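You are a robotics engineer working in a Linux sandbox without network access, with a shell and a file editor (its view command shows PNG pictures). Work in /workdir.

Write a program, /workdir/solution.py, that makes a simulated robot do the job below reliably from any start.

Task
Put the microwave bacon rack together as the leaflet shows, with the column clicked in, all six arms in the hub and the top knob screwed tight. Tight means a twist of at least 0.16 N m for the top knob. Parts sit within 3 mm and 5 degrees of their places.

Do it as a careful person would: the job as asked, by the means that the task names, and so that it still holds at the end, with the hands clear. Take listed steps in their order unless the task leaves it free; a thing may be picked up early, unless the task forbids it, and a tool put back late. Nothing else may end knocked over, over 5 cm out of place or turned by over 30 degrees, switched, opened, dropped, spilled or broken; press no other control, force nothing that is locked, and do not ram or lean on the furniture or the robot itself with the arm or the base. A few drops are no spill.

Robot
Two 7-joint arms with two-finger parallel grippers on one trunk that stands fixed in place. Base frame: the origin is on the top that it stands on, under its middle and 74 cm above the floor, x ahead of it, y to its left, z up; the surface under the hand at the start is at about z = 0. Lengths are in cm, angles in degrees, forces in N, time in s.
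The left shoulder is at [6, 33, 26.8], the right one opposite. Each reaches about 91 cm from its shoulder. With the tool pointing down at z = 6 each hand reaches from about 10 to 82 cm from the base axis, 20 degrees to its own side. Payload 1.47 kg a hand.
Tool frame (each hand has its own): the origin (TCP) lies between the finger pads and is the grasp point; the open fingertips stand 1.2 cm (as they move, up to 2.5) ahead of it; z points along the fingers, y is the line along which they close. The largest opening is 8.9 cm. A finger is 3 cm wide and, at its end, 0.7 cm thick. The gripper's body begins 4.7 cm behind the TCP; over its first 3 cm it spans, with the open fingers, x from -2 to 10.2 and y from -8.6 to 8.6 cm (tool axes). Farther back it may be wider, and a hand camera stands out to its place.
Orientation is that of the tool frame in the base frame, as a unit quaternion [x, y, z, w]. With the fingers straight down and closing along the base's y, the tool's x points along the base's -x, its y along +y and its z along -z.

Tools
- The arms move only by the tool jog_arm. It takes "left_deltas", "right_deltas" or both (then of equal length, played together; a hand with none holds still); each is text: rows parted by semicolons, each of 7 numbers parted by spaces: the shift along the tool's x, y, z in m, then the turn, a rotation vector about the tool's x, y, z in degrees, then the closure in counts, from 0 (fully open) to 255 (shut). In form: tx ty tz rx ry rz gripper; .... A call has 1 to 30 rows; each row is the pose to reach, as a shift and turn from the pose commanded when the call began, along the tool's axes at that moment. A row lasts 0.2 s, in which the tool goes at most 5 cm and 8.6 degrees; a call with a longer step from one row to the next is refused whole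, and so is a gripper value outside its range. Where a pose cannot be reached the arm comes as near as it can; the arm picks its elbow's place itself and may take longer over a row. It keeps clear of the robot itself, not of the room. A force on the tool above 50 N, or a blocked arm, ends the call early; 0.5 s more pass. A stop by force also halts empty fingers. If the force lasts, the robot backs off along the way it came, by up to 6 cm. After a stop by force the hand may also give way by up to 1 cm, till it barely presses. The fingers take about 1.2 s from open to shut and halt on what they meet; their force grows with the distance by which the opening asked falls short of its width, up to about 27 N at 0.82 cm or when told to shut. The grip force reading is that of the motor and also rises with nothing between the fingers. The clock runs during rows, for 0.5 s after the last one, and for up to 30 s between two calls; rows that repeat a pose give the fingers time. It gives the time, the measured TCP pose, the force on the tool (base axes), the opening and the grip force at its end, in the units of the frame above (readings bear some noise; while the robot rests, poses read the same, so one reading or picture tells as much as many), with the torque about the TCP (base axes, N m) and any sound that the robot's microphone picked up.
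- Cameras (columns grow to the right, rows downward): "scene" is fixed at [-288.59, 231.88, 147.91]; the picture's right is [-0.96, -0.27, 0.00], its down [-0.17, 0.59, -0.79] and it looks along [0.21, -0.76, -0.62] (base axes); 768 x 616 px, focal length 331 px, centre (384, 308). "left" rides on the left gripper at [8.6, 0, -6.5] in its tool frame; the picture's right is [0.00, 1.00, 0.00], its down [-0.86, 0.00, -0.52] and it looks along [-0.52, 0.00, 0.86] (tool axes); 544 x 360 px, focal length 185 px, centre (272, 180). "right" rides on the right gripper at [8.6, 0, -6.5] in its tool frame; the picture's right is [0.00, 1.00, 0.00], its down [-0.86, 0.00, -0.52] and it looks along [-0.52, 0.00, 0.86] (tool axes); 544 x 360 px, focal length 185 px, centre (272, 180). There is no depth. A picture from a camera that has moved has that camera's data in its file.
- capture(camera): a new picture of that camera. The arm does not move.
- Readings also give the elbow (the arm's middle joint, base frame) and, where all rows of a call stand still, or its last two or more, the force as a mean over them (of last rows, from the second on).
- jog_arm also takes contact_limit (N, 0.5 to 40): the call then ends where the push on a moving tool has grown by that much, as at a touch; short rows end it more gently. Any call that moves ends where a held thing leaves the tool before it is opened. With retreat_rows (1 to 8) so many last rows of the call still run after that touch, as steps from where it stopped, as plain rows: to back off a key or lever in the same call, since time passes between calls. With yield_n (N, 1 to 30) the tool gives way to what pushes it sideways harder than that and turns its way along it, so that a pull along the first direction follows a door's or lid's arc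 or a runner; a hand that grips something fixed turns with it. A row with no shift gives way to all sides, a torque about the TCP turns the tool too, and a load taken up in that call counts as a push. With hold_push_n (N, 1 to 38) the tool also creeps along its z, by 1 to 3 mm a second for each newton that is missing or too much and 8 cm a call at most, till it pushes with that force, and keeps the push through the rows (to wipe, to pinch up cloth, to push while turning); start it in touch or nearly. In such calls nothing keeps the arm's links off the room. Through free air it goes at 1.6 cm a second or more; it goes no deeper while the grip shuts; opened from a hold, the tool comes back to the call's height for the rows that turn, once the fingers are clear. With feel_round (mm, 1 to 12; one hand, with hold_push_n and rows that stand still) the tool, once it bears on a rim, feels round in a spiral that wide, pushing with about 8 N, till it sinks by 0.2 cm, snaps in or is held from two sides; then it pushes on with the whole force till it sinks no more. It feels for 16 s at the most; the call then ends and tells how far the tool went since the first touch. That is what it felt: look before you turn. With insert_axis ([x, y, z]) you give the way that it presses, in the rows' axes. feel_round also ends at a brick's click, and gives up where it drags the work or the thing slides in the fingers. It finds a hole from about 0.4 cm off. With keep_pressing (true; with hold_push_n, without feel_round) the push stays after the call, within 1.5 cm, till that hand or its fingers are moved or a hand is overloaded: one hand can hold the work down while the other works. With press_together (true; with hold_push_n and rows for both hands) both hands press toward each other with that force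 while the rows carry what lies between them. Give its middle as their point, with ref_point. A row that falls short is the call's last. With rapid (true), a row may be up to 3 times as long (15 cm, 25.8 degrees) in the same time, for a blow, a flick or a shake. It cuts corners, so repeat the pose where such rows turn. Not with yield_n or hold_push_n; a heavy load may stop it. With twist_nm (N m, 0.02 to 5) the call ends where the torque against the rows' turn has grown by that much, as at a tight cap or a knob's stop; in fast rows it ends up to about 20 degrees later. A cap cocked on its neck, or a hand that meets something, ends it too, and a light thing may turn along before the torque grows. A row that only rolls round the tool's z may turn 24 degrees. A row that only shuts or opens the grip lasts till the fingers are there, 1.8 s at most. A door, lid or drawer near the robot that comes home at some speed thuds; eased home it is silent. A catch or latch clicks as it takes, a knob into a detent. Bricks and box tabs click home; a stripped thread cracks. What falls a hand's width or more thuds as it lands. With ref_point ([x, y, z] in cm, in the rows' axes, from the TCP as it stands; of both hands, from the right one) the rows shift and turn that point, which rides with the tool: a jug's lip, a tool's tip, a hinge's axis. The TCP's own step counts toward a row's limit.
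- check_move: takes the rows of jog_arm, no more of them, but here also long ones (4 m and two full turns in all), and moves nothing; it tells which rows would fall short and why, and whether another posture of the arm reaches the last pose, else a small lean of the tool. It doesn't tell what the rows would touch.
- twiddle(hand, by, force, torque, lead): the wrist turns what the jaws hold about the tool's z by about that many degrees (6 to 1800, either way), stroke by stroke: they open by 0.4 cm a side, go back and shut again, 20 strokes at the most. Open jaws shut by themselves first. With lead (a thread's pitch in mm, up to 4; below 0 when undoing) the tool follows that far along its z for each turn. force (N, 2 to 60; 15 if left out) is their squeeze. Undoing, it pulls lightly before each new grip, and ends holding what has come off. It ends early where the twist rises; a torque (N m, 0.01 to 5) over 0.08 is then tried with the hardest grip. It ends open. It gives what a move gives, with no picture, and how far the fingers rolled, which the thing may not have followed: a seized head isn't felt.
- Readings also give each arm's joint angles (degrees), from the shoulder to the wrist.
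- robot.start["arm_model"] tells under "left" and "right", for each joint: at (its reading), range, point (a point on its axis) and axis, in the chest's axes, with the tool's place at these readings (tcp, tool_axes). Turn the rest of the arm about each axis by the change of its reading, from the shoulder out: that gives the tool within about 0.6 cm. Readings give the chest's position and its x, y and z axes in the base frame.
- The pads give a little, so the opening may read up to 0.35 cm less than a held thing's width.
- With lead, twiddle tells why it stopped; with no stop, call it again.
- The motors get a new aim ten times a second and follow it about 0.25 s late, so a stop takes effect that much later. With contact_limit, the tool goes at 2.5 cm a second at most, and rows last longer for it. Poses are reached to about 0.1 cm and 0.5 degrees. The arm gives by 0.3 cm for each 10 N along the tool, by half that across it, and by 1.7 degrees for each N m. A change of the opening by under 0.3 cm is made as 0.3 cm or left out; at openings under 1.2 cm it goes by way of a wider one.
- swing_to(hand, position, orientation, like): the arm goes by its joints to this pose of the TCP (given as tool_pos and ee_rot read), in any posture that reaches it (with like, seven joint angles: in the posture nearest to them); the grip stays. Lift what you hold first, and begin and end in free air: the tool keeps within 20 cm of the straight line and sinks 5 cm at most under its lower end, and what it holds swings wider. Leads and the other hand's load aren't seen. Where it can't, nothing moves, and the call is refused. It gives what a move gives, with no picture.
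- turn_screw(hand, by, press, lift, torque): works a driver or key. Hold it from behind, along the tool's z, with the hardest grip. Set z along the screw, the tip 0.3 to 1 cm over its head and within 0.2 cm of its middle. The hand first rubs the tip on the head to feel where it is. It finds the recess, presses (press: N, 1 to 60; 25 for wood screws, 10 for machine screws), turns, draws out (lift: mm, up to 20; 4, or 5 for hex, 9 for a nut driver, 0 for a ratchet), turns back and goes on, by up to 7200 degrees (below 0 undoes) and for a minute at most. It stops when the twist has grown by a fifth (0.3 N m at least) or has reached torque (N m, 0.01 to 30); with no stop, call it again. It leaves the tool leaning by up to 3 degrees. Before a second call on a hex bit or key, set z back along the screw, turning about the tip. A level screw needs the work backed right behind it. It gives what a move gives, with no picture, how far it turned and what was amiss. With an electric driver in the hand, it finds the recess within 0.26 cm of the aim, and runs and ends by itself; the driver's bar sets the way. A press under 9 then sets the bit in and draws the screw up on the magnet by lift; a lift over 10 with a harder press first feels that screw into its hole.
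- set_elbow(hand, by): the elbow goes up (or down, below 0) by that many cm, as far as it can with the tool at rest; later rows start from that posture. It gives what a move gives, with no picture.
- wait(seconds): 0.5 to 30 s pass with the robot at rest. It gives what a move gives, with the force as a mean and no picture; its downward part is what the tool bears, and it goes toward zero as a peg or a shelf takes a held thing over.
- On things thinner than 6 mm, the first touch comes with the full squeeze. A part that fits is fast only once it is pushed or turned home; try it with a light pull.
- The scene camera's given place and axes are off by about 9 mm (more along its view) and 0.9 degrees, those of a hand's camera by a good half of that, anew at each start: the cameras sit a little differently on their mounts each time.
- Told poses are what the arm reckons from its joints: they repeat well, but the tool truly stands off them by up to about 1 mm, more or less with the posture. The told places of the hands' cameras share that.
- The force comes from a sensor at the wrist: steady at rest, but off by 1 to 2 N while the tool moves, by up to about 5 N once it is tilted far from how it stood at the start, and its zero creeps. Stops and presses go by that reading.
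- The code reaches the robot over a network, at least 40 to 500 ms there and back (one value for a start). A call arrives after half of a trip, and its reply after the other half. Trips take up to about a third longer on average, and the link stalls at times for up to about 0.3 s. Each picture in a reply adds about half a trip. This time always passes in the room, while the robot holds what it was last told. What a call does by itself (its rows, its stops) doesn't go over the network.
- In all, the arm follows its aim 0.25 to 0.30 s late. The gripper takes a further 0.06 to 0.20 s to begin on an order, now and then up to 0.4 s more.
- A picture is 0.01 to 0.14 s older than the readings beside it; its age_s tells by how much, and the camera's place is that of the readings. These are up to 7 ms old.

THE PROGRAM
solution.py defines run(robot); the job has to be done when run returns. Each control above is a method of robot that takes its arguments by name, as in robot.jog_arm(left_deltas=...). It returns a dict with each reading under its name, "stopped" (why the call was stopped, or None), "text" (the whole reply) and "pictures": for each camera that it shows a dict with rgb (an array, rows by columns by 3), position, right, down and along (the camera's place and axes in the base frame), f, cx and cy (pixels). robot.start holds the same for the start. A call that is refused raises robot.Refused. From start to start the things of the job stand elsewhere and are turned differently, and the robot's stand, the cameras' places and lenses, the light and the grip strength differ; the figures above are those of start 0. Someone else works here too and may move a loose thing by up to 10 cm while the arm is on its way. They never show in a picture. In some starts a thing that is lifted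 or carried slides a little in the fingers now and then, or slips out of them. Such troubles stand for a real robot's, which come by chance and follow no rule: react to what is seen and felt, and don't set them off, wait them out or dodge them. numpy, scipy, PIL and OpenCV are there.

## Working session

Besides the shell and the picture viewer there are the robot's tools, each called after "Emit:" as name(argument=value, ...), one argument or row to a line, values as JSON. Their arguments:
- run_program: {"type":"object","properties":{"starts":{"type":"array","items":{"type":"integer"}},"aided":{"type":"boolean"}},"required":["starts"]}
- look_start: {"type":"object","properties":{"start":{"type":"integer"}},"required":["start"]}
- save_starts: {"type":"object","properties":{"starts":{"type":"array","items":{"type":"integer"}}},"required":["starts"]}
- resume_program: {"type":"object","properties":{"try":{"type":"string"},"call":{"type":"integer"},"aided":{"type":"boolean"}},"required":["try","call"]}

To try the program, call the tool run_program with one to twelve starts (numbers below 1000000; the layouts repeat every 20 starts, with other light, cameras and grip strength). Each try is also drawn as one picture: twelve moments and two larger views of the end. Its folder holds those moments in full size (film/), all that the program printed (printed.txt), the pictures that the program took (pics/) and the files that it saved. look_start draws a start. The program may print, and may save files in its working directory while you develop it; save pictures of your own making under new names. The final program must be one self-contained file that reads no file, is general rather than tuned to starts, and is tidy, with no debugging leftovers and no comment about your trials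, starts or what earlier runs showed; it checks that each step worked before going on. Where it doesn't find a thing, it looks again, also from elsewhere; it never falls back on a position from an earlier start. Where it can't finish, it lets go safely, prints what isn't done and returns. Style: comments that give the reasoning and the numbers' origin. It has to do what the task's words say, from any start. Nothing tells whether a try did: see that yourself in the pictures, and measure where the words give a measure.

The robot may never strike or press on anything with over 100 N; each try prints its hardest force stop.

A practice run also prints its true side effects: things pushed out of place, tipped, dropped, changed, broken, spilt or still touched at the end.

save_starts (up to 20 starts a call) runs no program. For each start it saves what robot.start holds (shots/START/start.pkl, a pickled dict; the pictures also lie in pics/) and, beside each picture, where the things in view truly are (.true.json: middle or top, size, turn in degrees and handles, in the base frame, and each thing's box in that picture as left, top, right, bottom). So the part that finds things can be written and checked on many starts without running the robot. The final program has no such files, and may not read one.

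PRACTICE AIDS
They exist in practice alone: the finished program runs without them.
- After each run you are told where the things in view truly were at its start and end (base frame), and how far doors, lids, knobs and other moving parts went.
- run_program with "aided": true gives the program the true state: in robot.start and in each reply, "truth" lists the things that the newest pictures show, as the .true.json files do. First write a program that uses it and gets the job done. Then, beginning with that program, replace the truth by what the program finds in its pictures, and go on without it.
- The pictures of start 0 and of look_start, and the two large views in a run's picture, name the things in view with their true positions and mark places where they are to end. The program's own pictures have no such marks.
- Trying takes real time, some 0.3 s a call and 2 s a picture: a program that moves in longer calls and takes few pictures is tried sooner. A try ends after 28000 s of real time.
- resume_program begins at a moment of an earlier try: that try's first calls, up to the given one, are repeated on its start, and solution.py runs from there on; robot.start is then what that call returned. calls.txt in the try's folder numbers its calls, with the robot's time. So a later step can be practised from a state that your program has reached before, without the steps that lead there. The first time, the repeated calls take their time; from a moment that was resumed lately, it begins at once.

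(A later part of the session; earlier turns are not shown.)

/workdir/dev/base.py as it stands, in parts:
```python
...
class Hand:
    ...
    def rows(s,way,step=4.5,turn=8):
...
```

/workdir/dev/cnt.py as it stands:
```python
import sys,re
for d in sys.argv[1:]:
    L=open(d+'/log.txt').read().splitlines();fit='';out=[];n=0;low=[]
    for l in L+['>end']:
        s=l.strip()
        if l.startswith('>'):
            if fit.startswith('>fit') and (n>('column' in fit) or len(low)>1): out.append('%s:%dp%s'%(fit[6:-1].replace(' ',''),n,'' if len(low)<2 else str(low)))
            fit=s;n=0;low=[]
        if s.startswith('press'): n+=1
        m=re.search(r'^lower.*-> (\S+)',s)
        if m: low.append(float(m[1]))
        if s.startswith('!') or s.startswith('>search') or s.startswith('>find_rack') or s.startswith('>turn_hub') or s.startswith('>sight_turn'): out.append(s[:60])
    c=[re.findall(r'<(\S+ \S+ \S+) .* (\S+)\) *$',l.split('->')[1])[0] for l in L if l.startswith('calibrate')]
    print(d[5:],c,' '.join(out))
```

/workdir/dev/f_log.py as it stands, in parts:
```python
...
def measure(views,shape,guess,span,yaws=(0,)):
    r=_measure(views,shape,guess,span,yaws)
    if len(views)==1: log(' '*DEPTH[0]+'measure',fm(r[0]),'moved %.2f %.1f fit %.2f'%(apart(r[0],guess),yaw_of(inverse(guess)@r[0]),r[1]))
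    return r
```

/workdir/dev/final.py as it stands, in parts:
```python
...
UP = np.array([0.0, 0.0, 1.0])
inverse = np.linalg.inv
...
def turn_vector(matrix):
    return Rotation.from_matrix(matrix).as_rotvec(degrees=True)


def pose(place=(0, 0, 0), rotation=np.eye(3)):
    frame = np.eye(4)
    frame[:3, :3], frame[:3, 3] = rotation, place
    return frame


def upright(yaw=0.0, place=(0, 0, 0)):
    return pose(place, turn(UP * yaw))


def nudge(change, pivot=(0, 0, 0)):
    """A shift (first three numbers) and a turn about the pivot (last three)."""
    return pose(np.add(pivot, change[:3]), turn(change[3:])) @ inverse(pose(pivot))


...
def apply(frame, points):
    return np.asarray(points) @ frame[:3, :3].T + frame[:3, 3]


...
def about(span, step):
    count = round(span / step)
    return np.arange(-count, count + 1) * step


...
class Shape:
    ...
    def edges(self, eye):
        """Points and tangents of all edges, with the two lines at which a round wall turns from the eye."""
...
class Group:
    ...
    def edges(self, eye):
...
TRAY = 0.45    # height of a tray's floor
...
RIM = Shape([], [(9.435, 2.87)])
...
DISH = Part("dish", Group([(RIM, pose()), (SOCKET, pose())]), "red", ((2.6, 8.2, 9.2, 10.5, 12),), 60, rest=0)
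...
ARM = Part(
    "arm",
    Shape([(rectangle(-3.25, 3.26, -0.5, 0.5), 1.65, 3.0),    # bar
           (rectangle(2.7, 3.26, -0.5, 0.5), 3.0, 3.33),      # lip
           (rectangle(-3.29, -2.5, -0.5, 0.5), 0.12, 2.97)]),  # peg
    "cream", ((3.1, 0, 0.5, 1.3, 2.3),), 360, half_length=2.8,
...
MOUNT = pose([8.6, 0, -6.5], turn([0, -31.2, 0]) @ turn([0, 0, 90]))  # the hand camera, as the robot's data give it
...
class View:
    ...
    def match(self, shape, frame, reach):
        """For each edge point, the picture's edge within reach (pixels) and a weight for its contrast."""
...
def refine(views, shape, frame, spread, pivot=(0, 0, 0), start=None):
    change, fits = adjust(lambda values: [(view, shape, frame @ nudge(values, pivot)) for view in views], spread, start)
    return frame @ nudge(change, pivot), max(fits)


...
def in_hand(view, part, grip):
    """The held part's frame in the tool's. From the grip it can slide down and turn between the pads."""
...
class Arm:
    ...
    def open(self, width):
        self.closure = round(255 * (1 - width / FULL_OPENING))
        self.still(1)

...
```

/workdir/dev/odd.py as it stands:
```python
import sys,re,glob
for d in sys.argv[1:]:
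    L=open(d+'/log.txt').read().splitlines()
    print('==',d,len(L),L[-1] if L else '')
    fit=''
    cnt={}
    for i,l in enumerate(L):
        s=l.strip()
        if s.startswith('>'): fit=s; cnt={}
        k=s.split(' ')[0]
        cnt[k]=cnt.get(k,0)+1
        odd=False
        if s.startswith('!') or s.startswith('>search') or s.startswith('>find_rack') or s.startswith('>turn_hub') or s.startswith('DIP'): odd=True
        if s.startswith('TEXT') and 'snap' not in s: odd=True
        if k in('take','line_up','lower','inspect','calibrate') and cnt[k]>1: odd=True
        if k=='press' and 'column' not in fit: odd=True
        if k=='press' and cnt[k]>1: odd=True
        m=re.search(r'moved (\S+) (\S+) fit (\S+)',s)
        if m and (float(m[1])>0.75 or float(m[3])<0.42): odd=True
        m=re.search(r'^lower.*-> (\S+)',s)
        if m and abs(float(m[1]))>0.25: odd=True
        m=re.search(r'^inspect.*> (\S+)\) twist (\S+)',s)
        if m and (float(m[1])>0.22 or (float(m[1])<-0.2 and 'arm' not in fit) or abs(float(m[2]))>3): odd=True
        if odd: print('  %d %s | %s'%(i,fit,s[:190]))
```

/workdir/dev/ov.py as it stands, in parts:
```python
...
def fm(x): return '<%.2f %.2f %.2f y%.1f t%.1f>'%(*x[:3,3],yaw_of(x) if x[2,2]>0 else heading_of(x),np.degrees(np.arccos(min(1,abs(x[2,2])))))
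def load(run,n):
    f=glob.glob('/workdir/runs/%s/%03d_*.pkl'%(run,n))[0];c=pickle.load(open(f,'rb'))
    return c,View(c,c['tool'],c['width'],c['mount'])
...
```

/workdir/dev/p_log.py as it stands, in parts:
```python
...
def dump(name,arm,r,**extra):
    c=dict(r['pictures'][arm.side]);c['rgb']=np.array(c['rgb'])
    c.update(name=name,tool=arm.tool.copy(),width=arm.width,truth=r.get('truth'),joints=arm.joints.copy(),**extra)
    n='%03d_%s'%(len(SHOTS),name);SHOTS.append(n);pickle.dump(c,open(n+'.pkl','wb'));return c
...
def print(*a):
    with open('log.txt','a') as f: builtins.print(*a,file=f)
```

Emit:
run_program(
  starts=[43,49,42],
  aided=true,
)

```text
start 43: the program ran to its end; ended at 961 s after 584 calls; force stops 0; side effects: none; picture: runs/026_start43/film.png
truly, at the start (base frame, cm): drip dish middle [31.5, 20.4, 1.5], turned -82.0 degrees; round grate middle [30.5, 53.4, 1.6], turned -91.0 degrees; rack hub middle [24.7, 39.5, 2.2], turned -91.0 degrees; rack arm middle [38.2, -17.7, 2.1], turned -82.0 degrees; rack arm middle [34.2, -18.3, 2.1], turned -82.0 degrees; rack arm middle [30.3, -18.9, 2.1], turned -82.0 degrees; rack arm middle [26.3, -19.5, 2.1], turned -82.0 degrees; rack arm middle [22.4, -20.1, 2.1], turned -82.0 degrees; splatter shield middle [26.2, -5.0, 2.5], turned -82.0 degrees; rack column middle [35.2, 38.7, 10.4], turned -91.0 degrees; bacon rack leaflet middle [54.9, 23.5, 13.3], turned -87.0 degrees; second bacon rack tray middle [26.9, -9.6, 1.0], turned -82.0 degrees
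truly, at the end (base frame, cm): drip dish middle [31.8, 20.4, 1.5], turned -84.0 degrees; round grate middle [31.7, 20.3, 2.0], turned -146.0 degrees; rack hub middle [31.8, 20.3, 15.8], turned -145.0 degrees; rack arm middle [27.4, 22.4, 16.0], turned 155.0 degrees; rack arm middle [31.4, 25.3, 16.0], turned 95.0 degrees; rack arm middle [32.3, 15.4, 16.0], turned -85.0 degrees; rack arm middle [27.8, 17.5, 16.0], turned -145.0 degrees; rack arm middle [36.3, 18.2, 16.0], turned -25.0 degrees; rack arm middle [35.9, 23.2, 16.0], turned 35.0 degrees; splatter shield middle [31.8, 20.3, 17.6], turned -48.0 degrees; rack column middle [31.8, 20.4, 10.8], turned -145.0 degrees; top knob middle [31.8, 20.4, 21.1], turned 172.0 degrees; bacon rack leaflet middle [54.9, 23.5, 13.3], turned -87.0 degrees; first bacon rack tray middle [26.8, 48.2, 1.3], turned -91.0 degrees; second bacon rack tray middle [26.9, -9.6, 1.0], turned -82.0 degrees
The rack is together and the knob is tight.

start 49: the program ran to its end; ended at 710 s after 479 calls; force stops 0; side effects: none; picture: runs/026_start49/film.png
truly, at the start (base frame, cm): drip dish middle [28.2, 19.2, 1.5], turned 0.0 degrees; round grate middle [30.3, 51.9, 1.6], turned -91.0 degrees; rack arm middle [38.2, -20.9, 2.1], turned -94.0 degrees; rack arm middle [34.2, -20.7, 2.1], turned -94.0 degrees; rack arm middle [30.2, -20.4, 2.1], turned -94.0 degrees; rack arm middle [26.2, -20.2, 2.1], turned -94.0 degrees; splatter shield middle [29.1, -6.0, 2.5], turned -94.0 degrees; rack column middle [34.9, 37.1, 10.4], turned -91.0 degrees; bacon rack leaflet middle [55.3, 22.1, 13.3], turned -86.0 degrees; second bacon rack tray middle [28.8, -10.6, 1.0], turned -94.0 degrees; first bacon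 rack tray middle [26.6, 46.8, 1.3], turned -91.0 degrees
truly, at the end (base frame, cm): drip dish middle [28.3, 19.2, 1.5], turned 0.0 degrees; round grate middle [28.4, 19.1, 2.0], turned -151.0 degrees; rack hub middle [28.3, 19.1, 15.8], turned -120.0 degrees; rack arm middle [23.4, 19.1, 16.0], turned 180.0 degrees; rack arm middle [33.2, 19.1, 16.0], turned 0.0 degrees; rack arm middle [30.8, 23.4, 16.0], turned 60.0 degrees; rack arm middle [30.7, 14.8, 16.0], turned -60.0 degrees; rack arm middle [25.8, 14.9, 16.0], turned -120.0 degrees; rack arm middle [25.8, 23.4, 16.0], turned 120.0 degrees; splatter shield middle [28.2, 19.2, 17.6], turned -66.0 degrees; rack column middle [28.3, 19.2, 10.8], turned -120.0 degrees; top knob middle [28.3, 19.2, 21.1], turned 163.0 degrees; bacon rack leaflet middle [55.3, 22.1, 13.3], turned -86.0 degrees; first bacon rack tray middle [26.6, 46.8, 1.3], turned -91.0 degrees; second bacon rack tray middle [28.8, -10.6, 1.0], turned -94.0 degrees
The rack is together and the knob is tight.

start 42: the program ran to its end; ended at 790 s after 479 calls; force stops 0; side effects: none; picture: runs/026_start42/film.png
truly, at the start (base frame, cm): drip dish middle [36.5, 19.9, 1.5], turned 0.0 degrees; round grate middle [36.1, 53.7, 1.7], turned -90.0 degrees; rack hub middle [30.5, 39.7, 2.2], turned -90.0 degrees; rack arm middle [42.9, -18.8, 2.1], turned -94.0 degrees; rack arm middle [38.9, -18.5, 2.1], turned -94.0 degrees; rack arm middle [34.9, -18.2, 2.1], turned -94.0 degrees; rack arm middle [31.0, -18.0, 2.1], turned -94.0 degrees; rack arm middle [27.0, -17.7, 2.1], turned -94.0 degrees; splatter shield middle [33.9, -3.8, 2.5], turned -94.0 degrees; rack column middle [41.0, 39.0, 10.4], turned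 -90.0 degrees; bacon rack leaflet middle [60.9, 20.7, 13.3], turned -89.0 degrees; second bacon rack tray middle [33.6, -8.4, 1.0], turned -94.0 degrees; first bacon rack tray middle [32.5, 48.5, 1.3], turned -90.0 degrees
truly, at the end (base frame, cm): drip dish middle [36.6, 19.8, 1.5], turned -1.0 degrees; round grate middle [36.6, 19.9, 2.0], turned -152.0 degrees; rack hub middle [36.6, 19.9, 15.8], turned -121.0 degrees; rack arm middle [39.0, 15.6, 16.0], turned -61.0 degrees; rack arm middle [31.7, 20.0, 16.0], turned 179.0 degrees; rack arm middle [41.5, 19.7, 16.0], turned -1.0 degrees; rack arm middle [34.0, 15.7, 16.0], turned -121.0 degrees; rack arm middle [34.2, 24.2, 16.0], turned 119.0 degrees; rack arm middle [39.2, 24.1, 16.0], turned 59.0 degrees; splatter shield middle [36.6, 19.8, 17.6], turned -64.0 degrees; rack column middle [36.6, 19.8, 10.8], turned -120.0 degrees; top knob middle [36.6, 19.8, 21.1], turned -177.0 degrees; bacon rack leaflet middle [60.9, 20.7, 13.3], turned -89.0 degrees; first bacon rack tray middle [32.4, 48.5, 1.3], turned -90.0 degrees; second bacon rack tray middle [33.6, -8.4, 1.0], turned -94.0 degrees
The rack is together and the knob is tight.
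```

```bash
cd /workdir; python dev/cnt.py runs/026_start*; grep -h -B1 -A0 sight_turn runs/026_start*/log.txt | cut -c1-120; python dev/odd.py runs/026_start43 | cut -c1-150 | head -70
```

```text
026_start42 [('0.12 0.33 0.79', '0.84')] !line_up Lost('the hub has left the fingers') !inspect Lost('the hub is not in its place') >search (hub 1) arm1:1p
026_start43 [('-0.43 -0.44 -1.41', '0.41')] hub:1p arm0:3p[1.27, 1.27, -0.35] arm3:4p arm1:4p arm4:10p[1.09, -0.46] arm5:5p[1.24, 1.25, -0.29] >turn_hub (<27.24 22.46 14.26 y152.0 t3.0>) >turn_hub (<26.98 21.95 14.26 y158.4 t3.0>)
026_start49 [('-0.42 0.50 -0.10', '0.77')] arm2:3p >turn_hub (<25.79 23.52 14.26 y118.4 t3.0>)
 measure <36.47 19.78 0.00 y3.5 t0.0> moved 0.06 5.2 fit 0.96
sight_turn ()  -> None <36.52 19.88 0.00 y0.5 t0.0>
--
 measure <30.89 20.16 0.00 y-23.1 t0.0> moved 0.06 0.1 fit 1.00
sight_turn ()  -> None <31.59 20.32 0.00 y-22.4 t0.0>
--
 measure <28.15 19.24 0.00 y-0.3 t0.0> moved 0.03 -0.1 fit 1.00
sight_turn ()  -> None <28.20 19.23 0.00 y-0.6 t0.0>
== runs/026_start43 327 >withdraw ()
  41 >fit (grate) | measure <30.86 20.11 0.00 y-23.2 t0.0> moved 0.77 -0.0 fit 0.91
  81 >fit (hub) | press (6.00 4)  -> None <31.85 19.94 19.74 y146.5 t8.1> F[-0.2  2.9  0.8] T-0.03 w2.68
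  87 >fit (arm 0) | DIP 2.3 [ 26.6 -30.4   0.7 135.2  -0.4  83.1  -6.2] [124.03  24.   -63.17  91.27  21.77  78.24 155.34]
  102 >fit (arm 0) | press (6.00 4)  -> None <34.47 18.89 20.04 y-22.3 t1.4> F[ 0.5 -0.5  5.8] T0.00 w1.00
  103 >fit (arm 0) | lower (<34.36 18.90 18.77 y-22.5 t1.4>)  -> 1.27 <34.47 18.89 20.04 y-22.3 t1.4> F[ 0.5 -0.5  5.8] T0.00 w1.00
  110 >fit (arm 0) | line_up (arm 0)  -> <34.34 18.89 18.77 y-23.1 t1.4> <34.35 18.97 22.13 y-23.2 t1.5> F[ 0.  -0.4 -0.2] T0.00 w1.00
  111 >fit (arm 0) | press (6.00 4)  -> None <34.43 18.89 20.04 y-23.2 t1.4> F[ 0.1 -0.9  5.6] T0.01 w1.00
  112 >fit (arm 0) | lower (<34.34 18.89 18.77 y-23.1 t1.4>)  -> 1.27 <34.43 18.89 20.04 y-23.2 t1.4> F[ 0.1 -0.9  5.6] T0.01 w1.00
  113 >fit (arm 0) | TEXT the left tool went since the first touch: [0.12, -0.02, -1.61]
  114 >fit (arm 0) | TEXT stopped in row 5 (left hand): it sank and bears again, or is held from two sides; the commanded pose is now the measured one
  115 >fit (arm 0) | press (8 5) {'feel_round': 3} -> None <34.54 18.88 18.43 y-23.2 t0.6> F[ 0.  -0.5  1.6] T0.00 w1.00 STOP
  116 >fit (arm 0) | lower (<34.34 18.89 18.77 y-23.1 t1.4>)  -> -0.35 <34.56 18.86 18.42 y-23.2 t0.7> F[-0.4 -0.3  1.6] T0.00 w1.00 STOP
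  135 >fit (arm 3) | press (6.00 4)  -> None <28.28 21.57 20.22 y156.8 t2.5> F[-3.2  1.3  6.6] T0.02 w1.00
  136 >fit (arm 3) | press (6.00 4)  -> None <28.24 21.54 20.21 y156.8 t2.6> F[-1.6  1.1  6.4] T0.02 w1.00
  137 >fit (arm 3) | press (6.00 4)  -> None <28.15 21.60 20.19 y156.8 t2.6> F[-0.9  0.7  5.7] T0.01 w1.00
  138 >fit (arm 3) | press (6.00 4)  -> None <28.08 21.64 19.23 y156.8 t2.4> F[-0.2 -0.2  0.2] T0.00 w1.00
  139 >fit (arm 3) | lower (<28.24 21.58 18.94 y156.8 t2.5>)  -> -0.33 <28.09 21.67 18.61 y156.8 t2.4> F[-0.8  0.1  1.1] T0.00 w1.00 STOP
  144 >fit (arm 1) | DIP 4.1 [ 26.3 -49.3   1.  148.    0.2  79.    3.8] [136.48  33.52 -78.62  91.38  33.09  82.58 152.85]
  152 >fit (arm 1) | DIP 3.9 [134.6  28.5 -73.5  92.3  27.4  80.  156.8] [  20.69  -34.4    -0.    139.17    0.15   75.44 -122.66]
  160 >fit (arm 1) | press (6.00 4)  -> None <34.33 22.32 21.61 y37.2 t2.3> F[0.  0.9 5.7] T-0.02 w1.00
  161 >fit (arm 1) | press (6.00 4)  -> None <34.32 22.41 20.60 y37.2 t2.2> F[ 0.4 -0.1  0.3] T0.00 w1.00
  162 >fit (arm 1) | press (6.00 4)  -> None <34.36 22.37 20.11 y37.2 t2.3> F[1.  1.4 5.6] T-0.03 w1.00
  163 >fit (arm 1) | press (6.00 4)  -> None <34.42 22.51 19.71 y37.2 t2.1> F[2.5 1.5 1.1] T0.00 w1.00
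  164 >fit (arm 1) | lower (<34.23 22.29 18.86 y37.1 t2.0>)  -> -0.37 <34.43 22.56 18.49 y37.2 t2.3> F[0.3 0.3 1.2] T0.00 w1.00 STOP
  172 >fit (arm 4) | measure <26.40 -19.41 0.45 y-81.3 t0.0> moved 0.89 0.2 fit 0.91
  185 >fit (arm 4) | press (6.00 4)  -> None <28.67 18.06 21.56 y-142.7 t2.8> F[-1.4 -1.   5.6] T0.00 w1.00
  186 >fit (arm 4) | press (6.00 4)  -> None <28.59 18.07 20.58 y-142.7 t3.0> F[-0.1 -0.3  0.3] T0.01 w1.00
  187 >fit (arm 4) | press (6.00 4)  -> None <28.61 17.99 20.07 y-143.0 t2.8> F[-2.5  0.3  6.4] T0.05 w1.00
  188 >fit (arm 4) | press (6.00 4)  -> None <28.55 18.01 20.06 y-143.1 t2.9> F[-1.5 -0.3  6.2] T0.03 w1.00
  189 >fit (arm 4) | press (6.00 4)  -> None <28.52 17.98 20.03 y-143.1 t3.1> F[-1.8 -0.2  6.2] T0.03 w1.00
  190 >fit (arm 4) | press (6.00 4)  -> None <28.45 18.03 20.03 y-143.1 t3.0> F[-1.1 -0.8  6.4] T0.01 w1.00
  191 >fit (arm 4) | lower (<28.64 18.13 18.94 y-142.7 t2.5>)  -> 1.09 <28.42 18.01 20.03 y-143.1 t3.2> F[0.  0.6 6.2] T0.03 w1.00
  198 >fit (arm 4) | line_up (arm 4)  -> <28.57 18.29 18.94 y-145.1 t2.5> <28.56 18.29 22.23 y-145.3 t2.4> F[-0.1 -0.2  0.4] T0.00 w1.00
  199 >fit (arm 4) | press (6.00 4)  -> None <28.51 18.22 20.06 y-145.2 t2.5> F[-2.6  0.4  6.8] T0.05 w1.00
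  200 >fit (arm 4) | press (6.00 4)  -> None <28.46 18.23 20.05 y-145.2 t2.7> F[-1.6  0.1  5.7] T0.03 w1.00
  201 >fit (arm 4) | press (6.00 4)  -> None <28.37 18.24 20.03 y-145.2 t2.7> F[-1.2 -0.1  5.7] T0.02 w1.00
  202 >fit (arm 4) | press (6.00 4)  -> None <28.29 18.25 19.63 y-145.3 t2.3> F[-0.8 -3.1  1.8] T-0.05 w1.00
  203 >fit (arm 4) | lower (<28.57 18.29 18.94 y-145.1 t2.5>)  -> -0.46 <28.30 18.22 18.48 y-145.2 t2.4> F[-0.1 -0.9  1. ] T-0.01 w1.00 STOP
  206 >fit (arm 4) | inspect (arm 4)  -> (<27.37 17.69 14.29 y-146.7 t3.0> 0.03) twist -4.3
  225 >fit (arm 2) | inspect (arm 2)  -> (<31.19 25.00 14.24 y93.0 t3.0> -0.02) twist -4.6
  241 >fit (arm 5) | press (6.00 4)  -> None <31.65 16.75 20.17 y-86.8 t2.6> F[-1.3  0.   6.1] T0.03 w1.00
  242 >fit (arm 5) | press (6.00 4)  -> None <31.57 16.77 20.17 y-86.9 t2.5> F[-0.8 -1.2  6.3] T0.01 w1.00
  243 >fit (arm 5) | press (6.00 4)  -> None <31.49 16.68 20.16 y-86.9 t2.3> F[ 0.5 -0.3  5.5] T-0.02 w1.00
  244 >fit (arm 5) | lower (<31.62 16.86 18.92 y-86.8 t2.1>)  -> 1.24 <31.49 16.68 20.16 y-86.9 t2.3> F[ 0.5 -0.3  5.5] T-0.02 w1.00
  251 >fit (arm 5) | line_up (arm 5)  -> <31.52 16.87 18.92 y-88.4 t2.1> <31.60 16.88 22.22 y-88.2 t2.2> F[-0.2 -0.1  0.4] T-0.01 w1.00
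  252 >fit (arm 5) | press (6.00 4)  -> None <31.62 16.76 20.17 y-88.2 t2.4> F[-0.2  0.5  5.8] T-0.01 w1.00
  253 >fit (arm 5) | lower (<31.52 16.87 18.92 y-88.4 t2.1>)  -> 1.25 <31.62 16.76 20.17 y-88.2 t2.4> F[-0.2  0.5  5.8] T-0.01 w1.00
  254 >fit (arm 5) | TEXT the left tool went since the first touch: [-0.11, -0.13, -1.55]
  255 >fit (arm 5) | TEXT stopped in row 5 (left hand): it sank and bears again, or is held from two sides; the commanded pose is now the measured one
  256 >fit (arm 5) | press (8 5) {'feel_round': 3} -> None <31.50 16.62 18.62 y-88.5 t1.4> F[-0.4  0.2  1.4] T0.00 w1.00 STOP
  257 >fit (arm 5) | lower (<31.52 16.87 18.92 y-88.4 t2.1>)  -> -0.29 <31.52 16.62 18.63 y-88.5 t1.4> F[-0.5  0.5  1.2] T0.00 w1.00 STOP
  260 >fit (arm 5) | inspect (arm 5)  -> (<31.56 15.48 14.34 y-87.9 t3.0> 0.08) twist -5.5
  265 >turn_hub (<27.24 22.46 14.26 y152.0 t3.0>) | >turn_hub (<27.24 22.46 14.26 y152.0 t3.0>)
  269 >turn_hub (<26.98 21.95 14.26 y158.4 t3.0>) | >turn_hub (<26.98 21.95 14.26 y158.4 t3.0>)
```

```bash
cd /workdir; sed -n 28,48p runs/026_start43/log.txt | cut -c1-150; echo; grep -n -A32 '>fit (hub)' runs/026_start42/log.txt | cut -c1-160; export OMP_NUM_THREADS=1 OPENBLAS_NUM_THREADS=1; python - <<'E'
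import pickle,glob,numpy as np
np.set_printoptions(precision=3,suppress=True)
print({pickle.load(open(f,'rb'))['f'] for f in glob.glob('/workdir/runs/02[45]_start*/000_*.pkl')})
exec(open('/workdir/dev/ov.py').read())
for n in range(0,18):
    c,v=load('026_start43',n)
    cam=pose(c['position'],np.array([c['right'],c['down'],c['along']]).T)
    d=inverse(c['tool']@MOUNT)@cam
    print(n,c['name'],c['age_s'],fm(c['tool']),d[:3,3],turn_vector(d[:3,:3]))
E
```

```text
  in_hand (grate <-0.03 -0.04 3.41 y-139.8 t0.1>)  -> <0.02 -0.02 3.28 y-139.8 t0.4> 
  measure <31.49 20.40 0.00 y-23.2 t0.0> moved 0.30 -0.0 fit 0.68
 line_up (grate 0)  -> <31.44 20.39 4.08 y166.9 t0.4> <31.46 20.44 6.66 y166.9 t1.0> F[-0.4 -0.2 -0.6] T-0.01 w4.60 
 lower (<31.44 20.39 4.08 y166.9 t0.4>)  -> 0.13 <31.45 20.42 4.21 y166.9 t1.0> F[-0.4  0.1  0.3] T-0.01 w4.60 STOP
  pic 13
  measure <31.59 20.32 0.00 y-23.2 t0.0> moved 0.14 -0.0 fit 0.82
 inspect (grate 0)  -> (<31.42 20.30 0.93 y-23.8 t0.0> 0.13) twist 0.0
 pic 14
 measure <31.53 20.18 0.00 y-23.2 t0.0> moved 0.15 -0.0 fit 0.89
 measure <31.54 20.23 0.00 y-23.0 t0.0> moved 0.05 0.2 fit 1.00
 pic 15
 measure <31.34 20.06 0.00 y-23.2 t0.0> moved 0.37 -0.0 fit 0.93
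 measure <31.33 20.08 0.00 y-20.7 t0.0> moved 0.03 2.6 fit 1.00
 pic 16
 measure <30.86 20.11 0.00 y-23.2 t0.0> moved 0.77 -0.0 fit 0.91
 measure <30.89 20.16 0.00 y-23.1 t0.0> moved 0.06 0.1 fit 1.00
sight_turn ()  -> None <31.59 20.32 0.00 y-22.4 t0.0>
>fit (column)
  pic 17
  measure <35.39 38.44 0.45 y30.0 t0.0> moved 0.18 3.1 fit 0.84
  pic 18

67:>fit (hub)
68-  pic 23
69-  measure <30.56 39.63 0.45 y-29.8 t0.0> moved 0.07 0.1 fit 0.79
70-  pic 24
71-  measure <30.49 39.71 0.45 y-29.8 t0.0> moved 0.10 0.0 fit 0.76
72-  pic 25
73-  measure <30.51 39.70 0.45 y-29.2 t0.0> moved 0.02 0.7 fit 0.77
74- take (hub <30.51 39.68 0.45 y-30.0 t0.0>)  -> None <30.58 39.70 5.15 y-164.5 t0.4> F[-0.1  0.1  0.4] T-0.01 w2.69 
75-   TEXT stopped in row 5 (left hand): the held thing left the tool; the commanded pose is now the measured one
76- !line_up Lost('the hub has left the fingers')
77-  pic 26
78-  measure <36.43 19.84 0.00 y0.5 t0.0> moved 0.06 -0.0 fit 0.97
79- !inspect Lost('the hub is not in its place')
80- >search (hub 1)
81-  pic 27
82-  pic 28
83-  pic 29
84-  find (() hub 1)  -> (<30.50 40.03 0.45 y29.8 t0.0>) 
85-  pic 30
86-  measure <30.51 40.02 0.45 y29.8 t0.0> moved 0.01 0.0 fit 0.82
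87-  pic 31
88-  measure <30.53 40.03 0.45 y30.0 t0.0> moved 0.03 0.2 fit 0.74
89-  pic 32
90-  measure <30.54 40.04 0.45 y30.4 t0.0> moved 0.01 0.4 fit 0.79
91- take (hub <30.50 40.03 0.45 y29.8 t0.0>)  -> None <30.52 40.00 5.20 y-164.4 t0.4> F[-0.1  0.4  0.5] T-0.01 w2.69 
92-  pic 33
93-  in_hand (hub <0.01 -0.01 4.75 y165.2 t0.4>)  -> <-0.00 -0.03 4.77 y166.1 t0.3> 
94-  measure <36.52 19.86 0.00 y0.5 t0.0> moved 0.09 -0.0 fit 0.86
95-  pic 34
96-  in_hand (hub <0.01 -0.01 4.75 y165.2 t0.4>)  -> <0.00 -0.03 4.77 y166.0 t0.3> 
97-  measure <36.48 19.86 0.00 y0.5 t0.0> moved 0.04 -0.0 fit 0.84
98- line_up (hub 0)  -> <36.47 19.81 18.82 y166.5 t0.3> <36.48 19.81 25.89 y166.7 t0.1> F[ 0.   0.1 -0.1] T-0.01 w2.69 
99- lower (<36.47 19.81 18.82 y166.5 t0.3>)  -> 0.00 <36.47 19.81 18.82 y166.7 t0.2> F[-0.3  0.5  0.6] T-0.01 w2.69 STOP
{184.7}
0 survey 0.026 <33.03 19.98 29.92 y179.7 t0.1> [-0.01 -0.12  0.36] [0.1  0.02 0.05]
1 survey 0.018 <30.04 42.00 30.02 y-180.0 t0.2> [-0.02 -0.13  0.38] [ 0.04 -0.01  0.04]
2 survey 0.042 <28.02 -7.99 29.99 y-159.7 t0.1> [ 0.02 -0.14  0.36] [0.05 0.01 0.03]
3 circle 0.044 <31.24 20.00 28.03 y32.9 t0.0> [-0.02 -0.03  0.42] [ 0.01 -0.04 -0.05]
4 circle 0.046 <31.21 19.97 16.00 y32.5 t0.2> [ 0.02 -0.01  0.43] [ 0.09 -0.08 -0.07]
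5 circle 0.022 <31.19 20.02 28.07 y-87.2 t0.1> [ 0.06 -0.08  0.39] [-0.    0.05  0.01]
6 circle 0.03 <31.29 19.97 15.94 y-87.1 t0.1> [ 0.04 -0.09  0.39] [-0.04  0.05  0.05]
7 circle 0.018 <31.25 19.95 15.99 y152.5 t0.5> [-0.06 -0.11  0.33] [ 0.1   0.04 -0.09]
8 sight 0.041 <30.56 52.95 28.02 y-141.4 t0.3> [ 0.04 -0.12  0.36] [ 0.02  0.05 -0.02]
9 sight 0.022 <30.76 53.26 8.78 y-140.6 t0.0> [ 0.02 -0.12  0.39] [0.15 0.1  0.09]
10 take 0.028 <30.58 53.50 3.86 y-140.5 t0.1> [ 0.05 -0.13  0.35] [ 0.04 -0.06  0.03]
11 look_past 0.016 <31.43 20.05 27.99 y166.6 t0.0> [-0.06 -0.13  0.37] [ 0.14  0.11 -0.01]
12 look_past 0.041 <31.33 20.09 7.57 y166.9 t0.7> [-0.04 -0.13  0.35] [0.13 0.1  0.06]
13 inspect 0.024 <31.40 20.43 10.22 y167.3 t0.6> [-0.05 -0.15  0.34] [ 0.14  0.07 -0.05]
14 sight_turn 0.014 <31.50 20.41 16.00 y153.8 t0.3> [-0.06 -0.14  0.37] [ 0.06  0.04 -0.01]
15 sight_turn 0.031 <31.65 20.25 15.99 y63.3 t0.2> [-0.03 -0.01  0.41] [ 0.17 -0.1  -0.05]
16 sight_turn 0.019 <31.49 20.20 16.08 y-88.7 t0.5> [ 0.09 -0.08  0.35] [ 0.05  0.08 -0.08]
17 sight 0.022 <35.37 38.23 28.04 y176.8 t0.2> [-0.01 -0.12  0.34] [ 0.15  0.01 -0.05]
```

```bash
cd /workdir; export OMP_NUM_THREADS=1 OPENBLAS_NUM_THREADS=1; cat > dev/s7.py <<'E'
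exec(open('/workdir/dev/ov.py').read())
from scipy.optimize import least_squares
def go(run,ns,told=False):
    cs=[load(run,n) for n in ns];c0=load(run,8)[0];mount=c0['mount'];rack=c0['rack']
    truth=[x for x in cs[3][0]['truth'] if x['name']=='drip dish'][0]
    obs=[]
    for c,v in cs:
        v.camera=v.tool@mount
        if len(v.edges(RIM,rack)[0])<60: continue
        f,ft=measure([v],DISH.shape,rack,0.8);f,ft=refine([v],DISH.shape,f,(.3,.3,.3,.5,.5,0))
        p,px,nm,w=v.match(DISH.shape,f,1.2);k=w>0.5
        cam=pose(c['position'],np.array([c['right'],c['down'],c['along']]).T) if told else v.tool@MOUNT
        obs.append((cam,p[k],px[k],nm[k],v))
    def res(x,split=False):
        out=[]
        for cam,p,px,nm,v in obs:
            s=apply(inverse(nudge(x[12:18],rack[:3,3])@cam@nudge(x[:6]))@rack@upright(0,[x[6],x[7],0]),p);u=s[:,:2]/s[:,2:]
            u=u*(1+x[9]*(u**2).sum(1))[:,None]
            out.append(((u*v.focal*(1+x[8])+v.centre+x[10:12]-px)*nm).sum(1))
        return out if split else np.concatenate(out)
    print(run,'told' if told else 'nominal','truth',truth['centre'][:2])
    for name,free in (('base',range(8)),('f',range(9)),('f k',range(10)),('f k c',range(12)),('z',[*range(8),14]),('tilt',[*range(8),15,16]),('tilt f',[*range(9),15,16])):
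        free=list(free)
        def fn(y):
            x=np.zeros(18);x[free]=y;return res(x)
        r=least_squares(fn,np.zeros(len(free)),loss='soft_l1',f_scale=0.3);x=np.zeros(18);x[free]=r.x
        print('  %-7s rms %.2f'%(name,np.sqrt((r.fun**2).mean())),x[:6],(rack@upright(0,[x[6],x[7],0]))[:2,3],'f %.3f k %.3f'%(x[8],x[9]),x[10:12],x[14:17])
for run in ('026_start43','026_start49','024_start23'):
    go(run,range(8));go(run,range(8),True)
E
python dev/s7.py
```

```text
026_start43 nominal truth [31.5, 20.4]
  base    rms 0.68 [-0.3  -0.41 -1.36 -0.66 -0.21  0.45] [31.42 20.13] f 0.000 k 0.000 [0. 0.] [0. 0. 0.]
  f       rms 0.68 [-0.33 -0.34 -1.61 -0.51 -0.16  0.46] [31.42 20.13] f 0.010 k 0.000 [0. 0.] [0. 0. 0.]
  f k     rms 0.67 [-0.31 -0.31 -1.58 -0.46 -0.21  0.47] [31.42 20.13] f 0.008 k 0.003 [0. 0.] [0. 0. 0.]
  f k c   rms 0.66 [-0.49 -0.34 -1.58  0.16 -0.37  0.4 ] [31.43 20.13] f 0.009 k 0.008 [-2.01 -2.31] [0. 0. 0.]
  z       rms 0.66 [-0.24  3.32 -7.56 -0.69 -0.32  0.46] [31.42 20.14] f 0.000 k 0.000 [0. 0.] [-7.23  0.    0.  ]
  tilt    rms 0.66 [-0.31 -0.39 -1.37 -0.63 -0.21  0.48] [31.42 20.13] f 0.000 k 0.000 [0. 0.] [ 0.    0.4  -0.41]
  tilt f  rms 0.66 [-0.34 -0.33 -1.58 -0.51 -0.16  0.49] [31.42 20.13] f 0.009 k 0.000 [0. 0.] [ 0.    0.39 -0.33]
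026_start43 told truth [31.5, 20.4]
  base    rms 0.67 [-0.32 -0.33 -1.75 -0.68 -0.18  0.4 ] [31.5  20.13] f 0.000 k 0.000 [0. 0.] [0. 0. 0.]
  f       rms 0.67 [-0.34 -0.27 -1.93 -0.57 -0.14  0.41] [31.5  20.13] f 0.007 k 0.000 [0. 0.] [0. 0. 0.]
  f k     rms 0.67 [-0.33 -0.25 -1.91 -0.54 -0.17  0.42] [31.5  20.13] f 0.005 k 0.002 [0. 0.] [0. 0. 0.]
  f k c   rms 0.65 [-0.5  -0.27 -1.9   0.12 -0.31  0.36] [31.51 20.13] f 0.006 k 0.007 [-1.85 -2.32] [0. 0. 0.]
  z       rms 0.67 [-0.34 -1.11 -0.46 -0.67 -0.15  0.4 ] [31.5  20.13] f 0.000 k 0.000 [0. 0.] [1.51 0.   0.  ]
  tilt    rms 0.65 [-0.33 -0.31 -1.76 -0.66 -0.18  0.44] [31.49 20.13] f 0.000 k 0.000 [0. 0.] [ 0.    0.45 -0.43]
  tilt f  rms 0.65 [-0.34 -0.27 -1.88 -0.58 -0.15  0.44] [31.49 20.13] f 0.005 k 0.000 [0. 0.] [ 0.    0.44 -0.37]
026_start49 nominal truth [28.2, 19.2]
  base    rms 0.41 [-0.42  0.51 -0.1  -0.56 -0.27  0.13] [28.16 19.21] f 0.000 k 0.000 [0. 0.] [0. 0. 0.]
  f       rms 0.41 [-0.41  0.47 -0.02 -0.63 -0.29  0.13] [28.16 19.21] f -0.004 k 0.000 [0. 0.] [0. 0. 0.]
  f k     rms 0.39 [-0.4   0.5   0.   -0.57 -0.32  0.1 ] [28.15 19.21] f -0.007 k 0.003 [0. 0.] [0. 0. 0.]
  f k c   rms 0.37 [-0.37  0.5   0.06 -0.16 -0.24  0.12] [28.15 19.21] f -0.007 k 0.005 [ 0.52 -1.43] [0. 0. 0.]
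  z       rms 0.41 [-0.43 -0.46  1.49 -0.56 -0.26  0.13] [28.15 19.21] f 0.000 k 0.000 [0. 0.] [1.87 0.   0.  ]
  tilt    rms 0.40 [-0.41  0.5  -0.11 -0.57 -0.29  0.12] [28.15 19.22] f 0.000 k 0.000 [0. 0.] [ 0.   -0.34 -0.35]
  tilt f  rms 0.40 [-0.4   0.46 -0.01 -0.66 -0.31  0.11] [28.15 19.21] f -0.005 k 0.000 [0. 0.] [ 0.   -0.32 -0.41]
026_start49 told truth [28.2, 19.2]
  base    rms 0.39 [-0.39  0.61 -0.16 -0.59 -0.29 -0.  ] [28.21 19.19] f 0.000 k 0.000 [0. 0.] [0. 0. 0.]
  f       rms 0.38 [-0.38  0.55 -0.02 -0.72 -0.32 -0.01] [28.21 19.19] f -0.006 k 0.000 [0. 0.] [0. 0. 0.]
  f k     rms 0.37 [-0.36  0.57 -0.01 -0.68 -0.34 -0.03] [28.21 19.19] f -0.008 k 0.002 [0. 0.] [0. 0. 0.]
  f k c   rms 0.37 [-0.37  0.56  0.03 -0.39 -0.33 -0.03] [28.21 19.19] f -0.008 k 0.003 [-0.02 -1.01] [0. 0. 0.]
  z       rms 0.39 [-0.39 -0.01  0.87 -0.6  -0.29 -0.  ] [28.21 19.19] f 0.000 k 0.000 [0. 0.] [1.2 0.  0. ]
  tilt    rms 0.39 [-0.38  0.6  -0.16 -0.61 -0.3  -0.01] [28.21 19.19] f 0.000 k 0.000 [0. 0.] [ 0.   -0.17 -0.25]
  tilt f  rms 0.38 [-0.37  0.53 -0.01 -0.75 -0.33 -0.02] [28.2  19.19] f -0.007 k 0.000 [0. 0.] [ 0.   -0.14 -0.34]
024_start23 nominal truth [31.5, 20.4]
  base    rms 0.47 [-0.22 -0.54  0.69 -0.18 -0.65 -0.13] [31.37 20.34] f 0.000 k 0.000 [0. 0.] [0. 0. 0.]
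  f       rms 0.46 [-0.22 -0.5   0.61 -0.11 -0.64 -0.13] [31.37 20.34] f 0.004 k 0.000 [0. 0.] [0. 0. 0.]
  f k     rms 0.43 [-0.2  -0.45  0.6  -0.01 -0.69 -0.14] [31.37 20.34] f 0.001 k 0.005 [0. 0.] [0. 0. 0.]
  f k c   rms 0.41 [-0.3  -0.46  0.67  0.1  -0.77 -0.18] [31.37 20.34] f -0.001 k 0.006 [-1.13 -0.51] [0. 0. 0.]
  z       rms 0.47 [-0.2   1.27 -2.26 -0.15 -0.68 -0.13] [31.37 20.35] f 0.000 k 0.000 [0. 0.] [-3.46  0.    0.  ]
  tilt    rms 0.46 [-0.23 -0.53  0.69 -0.18 -0.64 -0.12] [31.37 20.33] f 0.000 k 0.000 [0. 0.] [ 0.    0.34 -0.16]
  tilt f  rms 0.46 [-0.23 -0.5   0.63 -0.12 -0.63 -0.11] [31.37 20.34] f 0.003 k 0.000 [0. 0.] [ 0.    0.33 -0.1 ]
024_start23 told truth [31.5, 20.4]
  base    rms 0.43 [-0.23 -0.48  0.65 -0.25 -0.6  -0.16] [31.37 20.32] f 0.000 k 0.000 [0. 0.] [0. 0. 0.]
  f       rms 0.43 [-0.23 -0.44  0.57 -0.18 -0.59 -0.16] [31.37 20.32] f 0.004 k 0.000 [0. 0.] [0. 0. 0.]
  f k     rms 0.39 [-0.21 -0.38  0.57 -0.06 -0.65 -0.17] [31.37 20.32] f 0.001 k 0.005 [0. 0.] [0. 0. 0.]
  f k c   rms 0.37 [-0.28 -0.39  0.62  0.1  -0.7  -0.2 ] [31.37 20.31] f -0.000 k 0.006 [-0.81 -0.6 ] [0. 0. 0.]
  z       rms 0.43 [-0.26 -2.37  3.75 -0.28 -0.56 -0.16] [31.38 20.31] f 0.000 k 0.000 [0. 0.] [3.63 0.   0.  ]
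  tilt    rms 0.43 [-0.23 -0.47  0.65 -0.24 -0.6  -0.16] [31.37 20.31] f 0.000 k 0.000 [0. 0.] [ 0.    0.33 -0.08]
  tilt f  rms 0.42 [-0.24 -0.44  0.58 -0.19 -0.59 -0.15] [31.37 20.31] f 0.003 k 0.000 [0. 0.] [ 0.    0.33 -0.03]
```

```bash
cd /workdir; export OMP_NUM_THREADS=1 OPENBLAS_NUM_THREADS=1; cat > dev/s8.py <<'E'
exec(open('/workdir/dev/ov.py').read())
import os,collections
def tr(c,name,near):
    l=[x for x in c['truth'] if x['name']==name]
    return min((np.array(x['centre']) for x in l),key=lambda p:np.linalg.norm(p-near)) if l else None
R=[]
for d in sorted(glob.glob('/workdir/runs/02[246]_start*')):
    run=os.path.basename(d);fs=sorted(glob.glob(d+'/*.pkl'));names=[os.path.basename(f)[4:-4] for f in fs];rows=[]
    for n,name in enumerate(names):
        if name!='take' or names[n+1:n+3]!=['look_past']*2: continue
        c1,v1=load(run,n+2)
        if c1['held']!='arm': continue
        ch,vh=load(run,n-1);ct,vt=load(run,n);cH,vH=load(run,n-2)
        grip=c1['grip'];fr=vt.tool@grip
        held=in_hand(v1,ARM,grip)
        if abs(held[2,3]-grip[2,3])>0.25: continue
        v1.blockers.append((ARM.shape,v1.tool@held))
        rack=load(run,n+3)[0]['rack']
        A=apply(v1.tool@held,[0,0,1.66]);ta=tr(c1,'rack arm',A);th=tr(c1,'rack hub',rack[:3,3]+UP*15.8)
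        if ta is None or th is None or np.linalg.norm(ta-A)>1: continue
        err=v1.tool[:3,:3].T@((A-rack[:3,3]-UP*15.8)-(ta-th))
        f0,_=measure([vh],ARM.shape,fr,0.3,about(3,1))
        f1,_=refine([vh],ARM.shape,f0,(.5,.3,.5,0,0,3));f1,_=refine([vh],ARM.shape,f1,(.5,.3,.5,0,0,3))
        f2,_=refine([vh,vt],ARM.shape,f0,(.5,.3,.5,0,0,3))
        fn,_=measure([vt],ARM.shape,fr,0.3)
        fH,_=measure([vH],ARM.shape,fr,0.6,about(3,1))
        dx=lambda f:-(inverse(fr)@f)[0,3]
        rows.append([err[0],err[1],err[2],dx(f0),dx(f1),f1[2,3]-TRAY,dx(f2),f2[2,3]-TRAY,dx(fn),dx(fH),held[2,3]-grip[2,3],held[0,3]-grip[0,3]])
    if rows: print(run[:3],run[9:].rjust(2),len(rows),np.mean(rows,0),np.std(rows,0)[[0,1,4,6]]);R+=rows
R=np.array(R);pickle.dump(R,open('/tmp/R.pkl','wb'))
print('cols errx erry errz | hover zfree z | two z | near high | slide dx');print(R.mean(0));print(R.std(0))
for k in (4,6,8,9): print(k,'std after',(R[:,0]+R[:,k]-R[:,3]).std(),'mean',(R[:,0]+R[:,k]-R[:,3]).mean(),'slope',np.polyfit(R[:,k]-R[:,3],R[:,0],1))
E
python dev/s8.py
```

```text
022 21 6 [-0.04 -0.02  0.04  0.07  0.14  0.1   0.13  0.08  0.    0.02  0.05 -0.01] [0.05 0.05 0.06 0.07]
022 22 6 [-0.01  0.02  0.03  0.08  0.13  0.06  0.13  0.07  0.    0.02  0.05 -0.  ] [0.02 0.04 0.05 0.07]
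022 23 5 [-0.15  0.02  0.17  0.11  0.14  0.03  0.19  0.11  0.    0.1   0.06  0.01] [0.06 0.03 0.04 0.05]
022 24 4 [-0.03 -0.02  0.06  0.07  0.06 -0.01  0.06  0.02  0.    0.04  0.04 -0.  ] [0.04 0.04 0.02 0.04]
022 25 3 [-0.1  -0.05  0.07  0.09  0.09 -0.    0.12  0.06 -0.    0.08  0.05 -0.  ] [0.03 0.01 0.03 0.06]
022 26 6 [-0.06 -0.04  0.02  0.09  0.21  0.13  0.18  0.1  -0.    0.03  0.03 -0.01] [0.02 0.05 0.07 0.06]
022 27 6 [-0.07  0.01  0.05  0.1   0.28  0.23  0.21  0.13  0.    0.09  0.05  0.  ] [0.05 0.01 0.06 0.07]
022 28 4 [ 0.06  0.02  0.02 -0.01 -0.03 -0.03 -0.03 -0.02 -0.01 -0.    0.07  0.05] [0.05 0.04 0.01 0.02]
024 23 3 [-0.    0.04  0.06 -0.    0.05  0.06  0.08  0.13 -0.13  0.07  0.04  0.03] [0.02 0.04 0.03 0.01]
024 25 6 [ 0.03  0.01  0.05 -0.   -0.04 -0.05 -0.03 -0.02 -0.03  0.03  0.02  0.01] [0.04 0.03 0.04 0.02]
024 29 5 [-0.01 -0.02  0.03 -0.    0.04  0.05  0.02  0.04 -0.05  0.06  0.03  0.02] [0.03 0.04 0.03 0.01]
024 30 5 [-0.02 -0.02  0.02 -0.    0.05  0.07  0.02  0.04 -0.04  0.04  0.08  0.04] [0.04 0.07 0.03 0.02]
024 31 6 [ 0.08 -0.04 -0.04  0.    0.03  2.39  0.01  2.37 -0.    0.15  0.05  0.04] [0.11 0.03 0.09 0.08]
024 32 6 [ 0.05 -0.02 -0.01  0.    0.03  0.04  0.05  0.05 -0.03  0.05 -0.    0.  ] [0.03 0.05 0.04 0.04]
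024 33 6 [ 0.09 -0.02 -0.04  0.    0.08  0.09  0.02  0.03 -0.06  0.   -0.    0.01] [0.04 0.04 0.05 0.04]
024 34 6 [ 0.05 -0.    0.    0.    0.02  0.02 -0.02  0.01 -0.07 -0.06 -0.01 -0.  ] [0.05 0.02 0.04 0.04]
024 35 6 [ 0.04  0.01  0.02 -0.    0.03  0.03 -0.01  0.01 -0.05  0.06  0.01 -0.01] [0.05 0.03 0.04 0.05]
024 36 6 [ 0.04  0.02  0.02 -0.    0.09  0.09  0.04  0.05 -0.07  0.02 -0.01 -0.  ] [0.05 0.06 0.07 0.04]
024 38 6 [-0.01  0.01 -0.   -0.    0.14  0.16  0.09  0.1  -0.07 -0.15 -0.   -0.02] [0.03 0.02 0.03 0.04]
026 42 6 [-0.02 -0.03  0.05  0.    0.13  0.16  0.05  0.07 -0.04  0.01  0.06  0.01] [0.06 0.03 0.04 0.02]
026 43 6 [-0.24  0.02  0.22 -0.    0.26  0.29  0.25  0.27 -0.07 -0.11 -0.   -0.09] [0.06 0.04 0.07 0.08]
026 49 6 [-0.   -0.01  0.06 -0.    0.18  0.24  0.05  0.09 -0.05  0.02  0.02 -0.01] [0.04 0.04 0.03 0.04]
cols errx erry errz | hover zfree z | two z | near high | slide dx
[-0.01 -0.    0.04  0.03  0.1   0.21  0.07  0.19 -0.04  0.02  0.03  0.  ]
[0.09 0.04 0.07 0.04 0.1  1.27 0.09 1.27 0.06 0.13 0.06 0.05]
4 std after 0.0930016955012945 mean 0.06144925691363048 slope [-0.47  0.02]
6 std after 0.07233080556323168 mean 0.03597405924959569 slope [-0.79  0.03]
8 std after 0.12750855826979562 mean -0.07346336167936067 slope [0.43 0.01]
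9 std after 0.17722827594300106 mean -0.017011834837642188 slope [ 0.16 -0.01]
```

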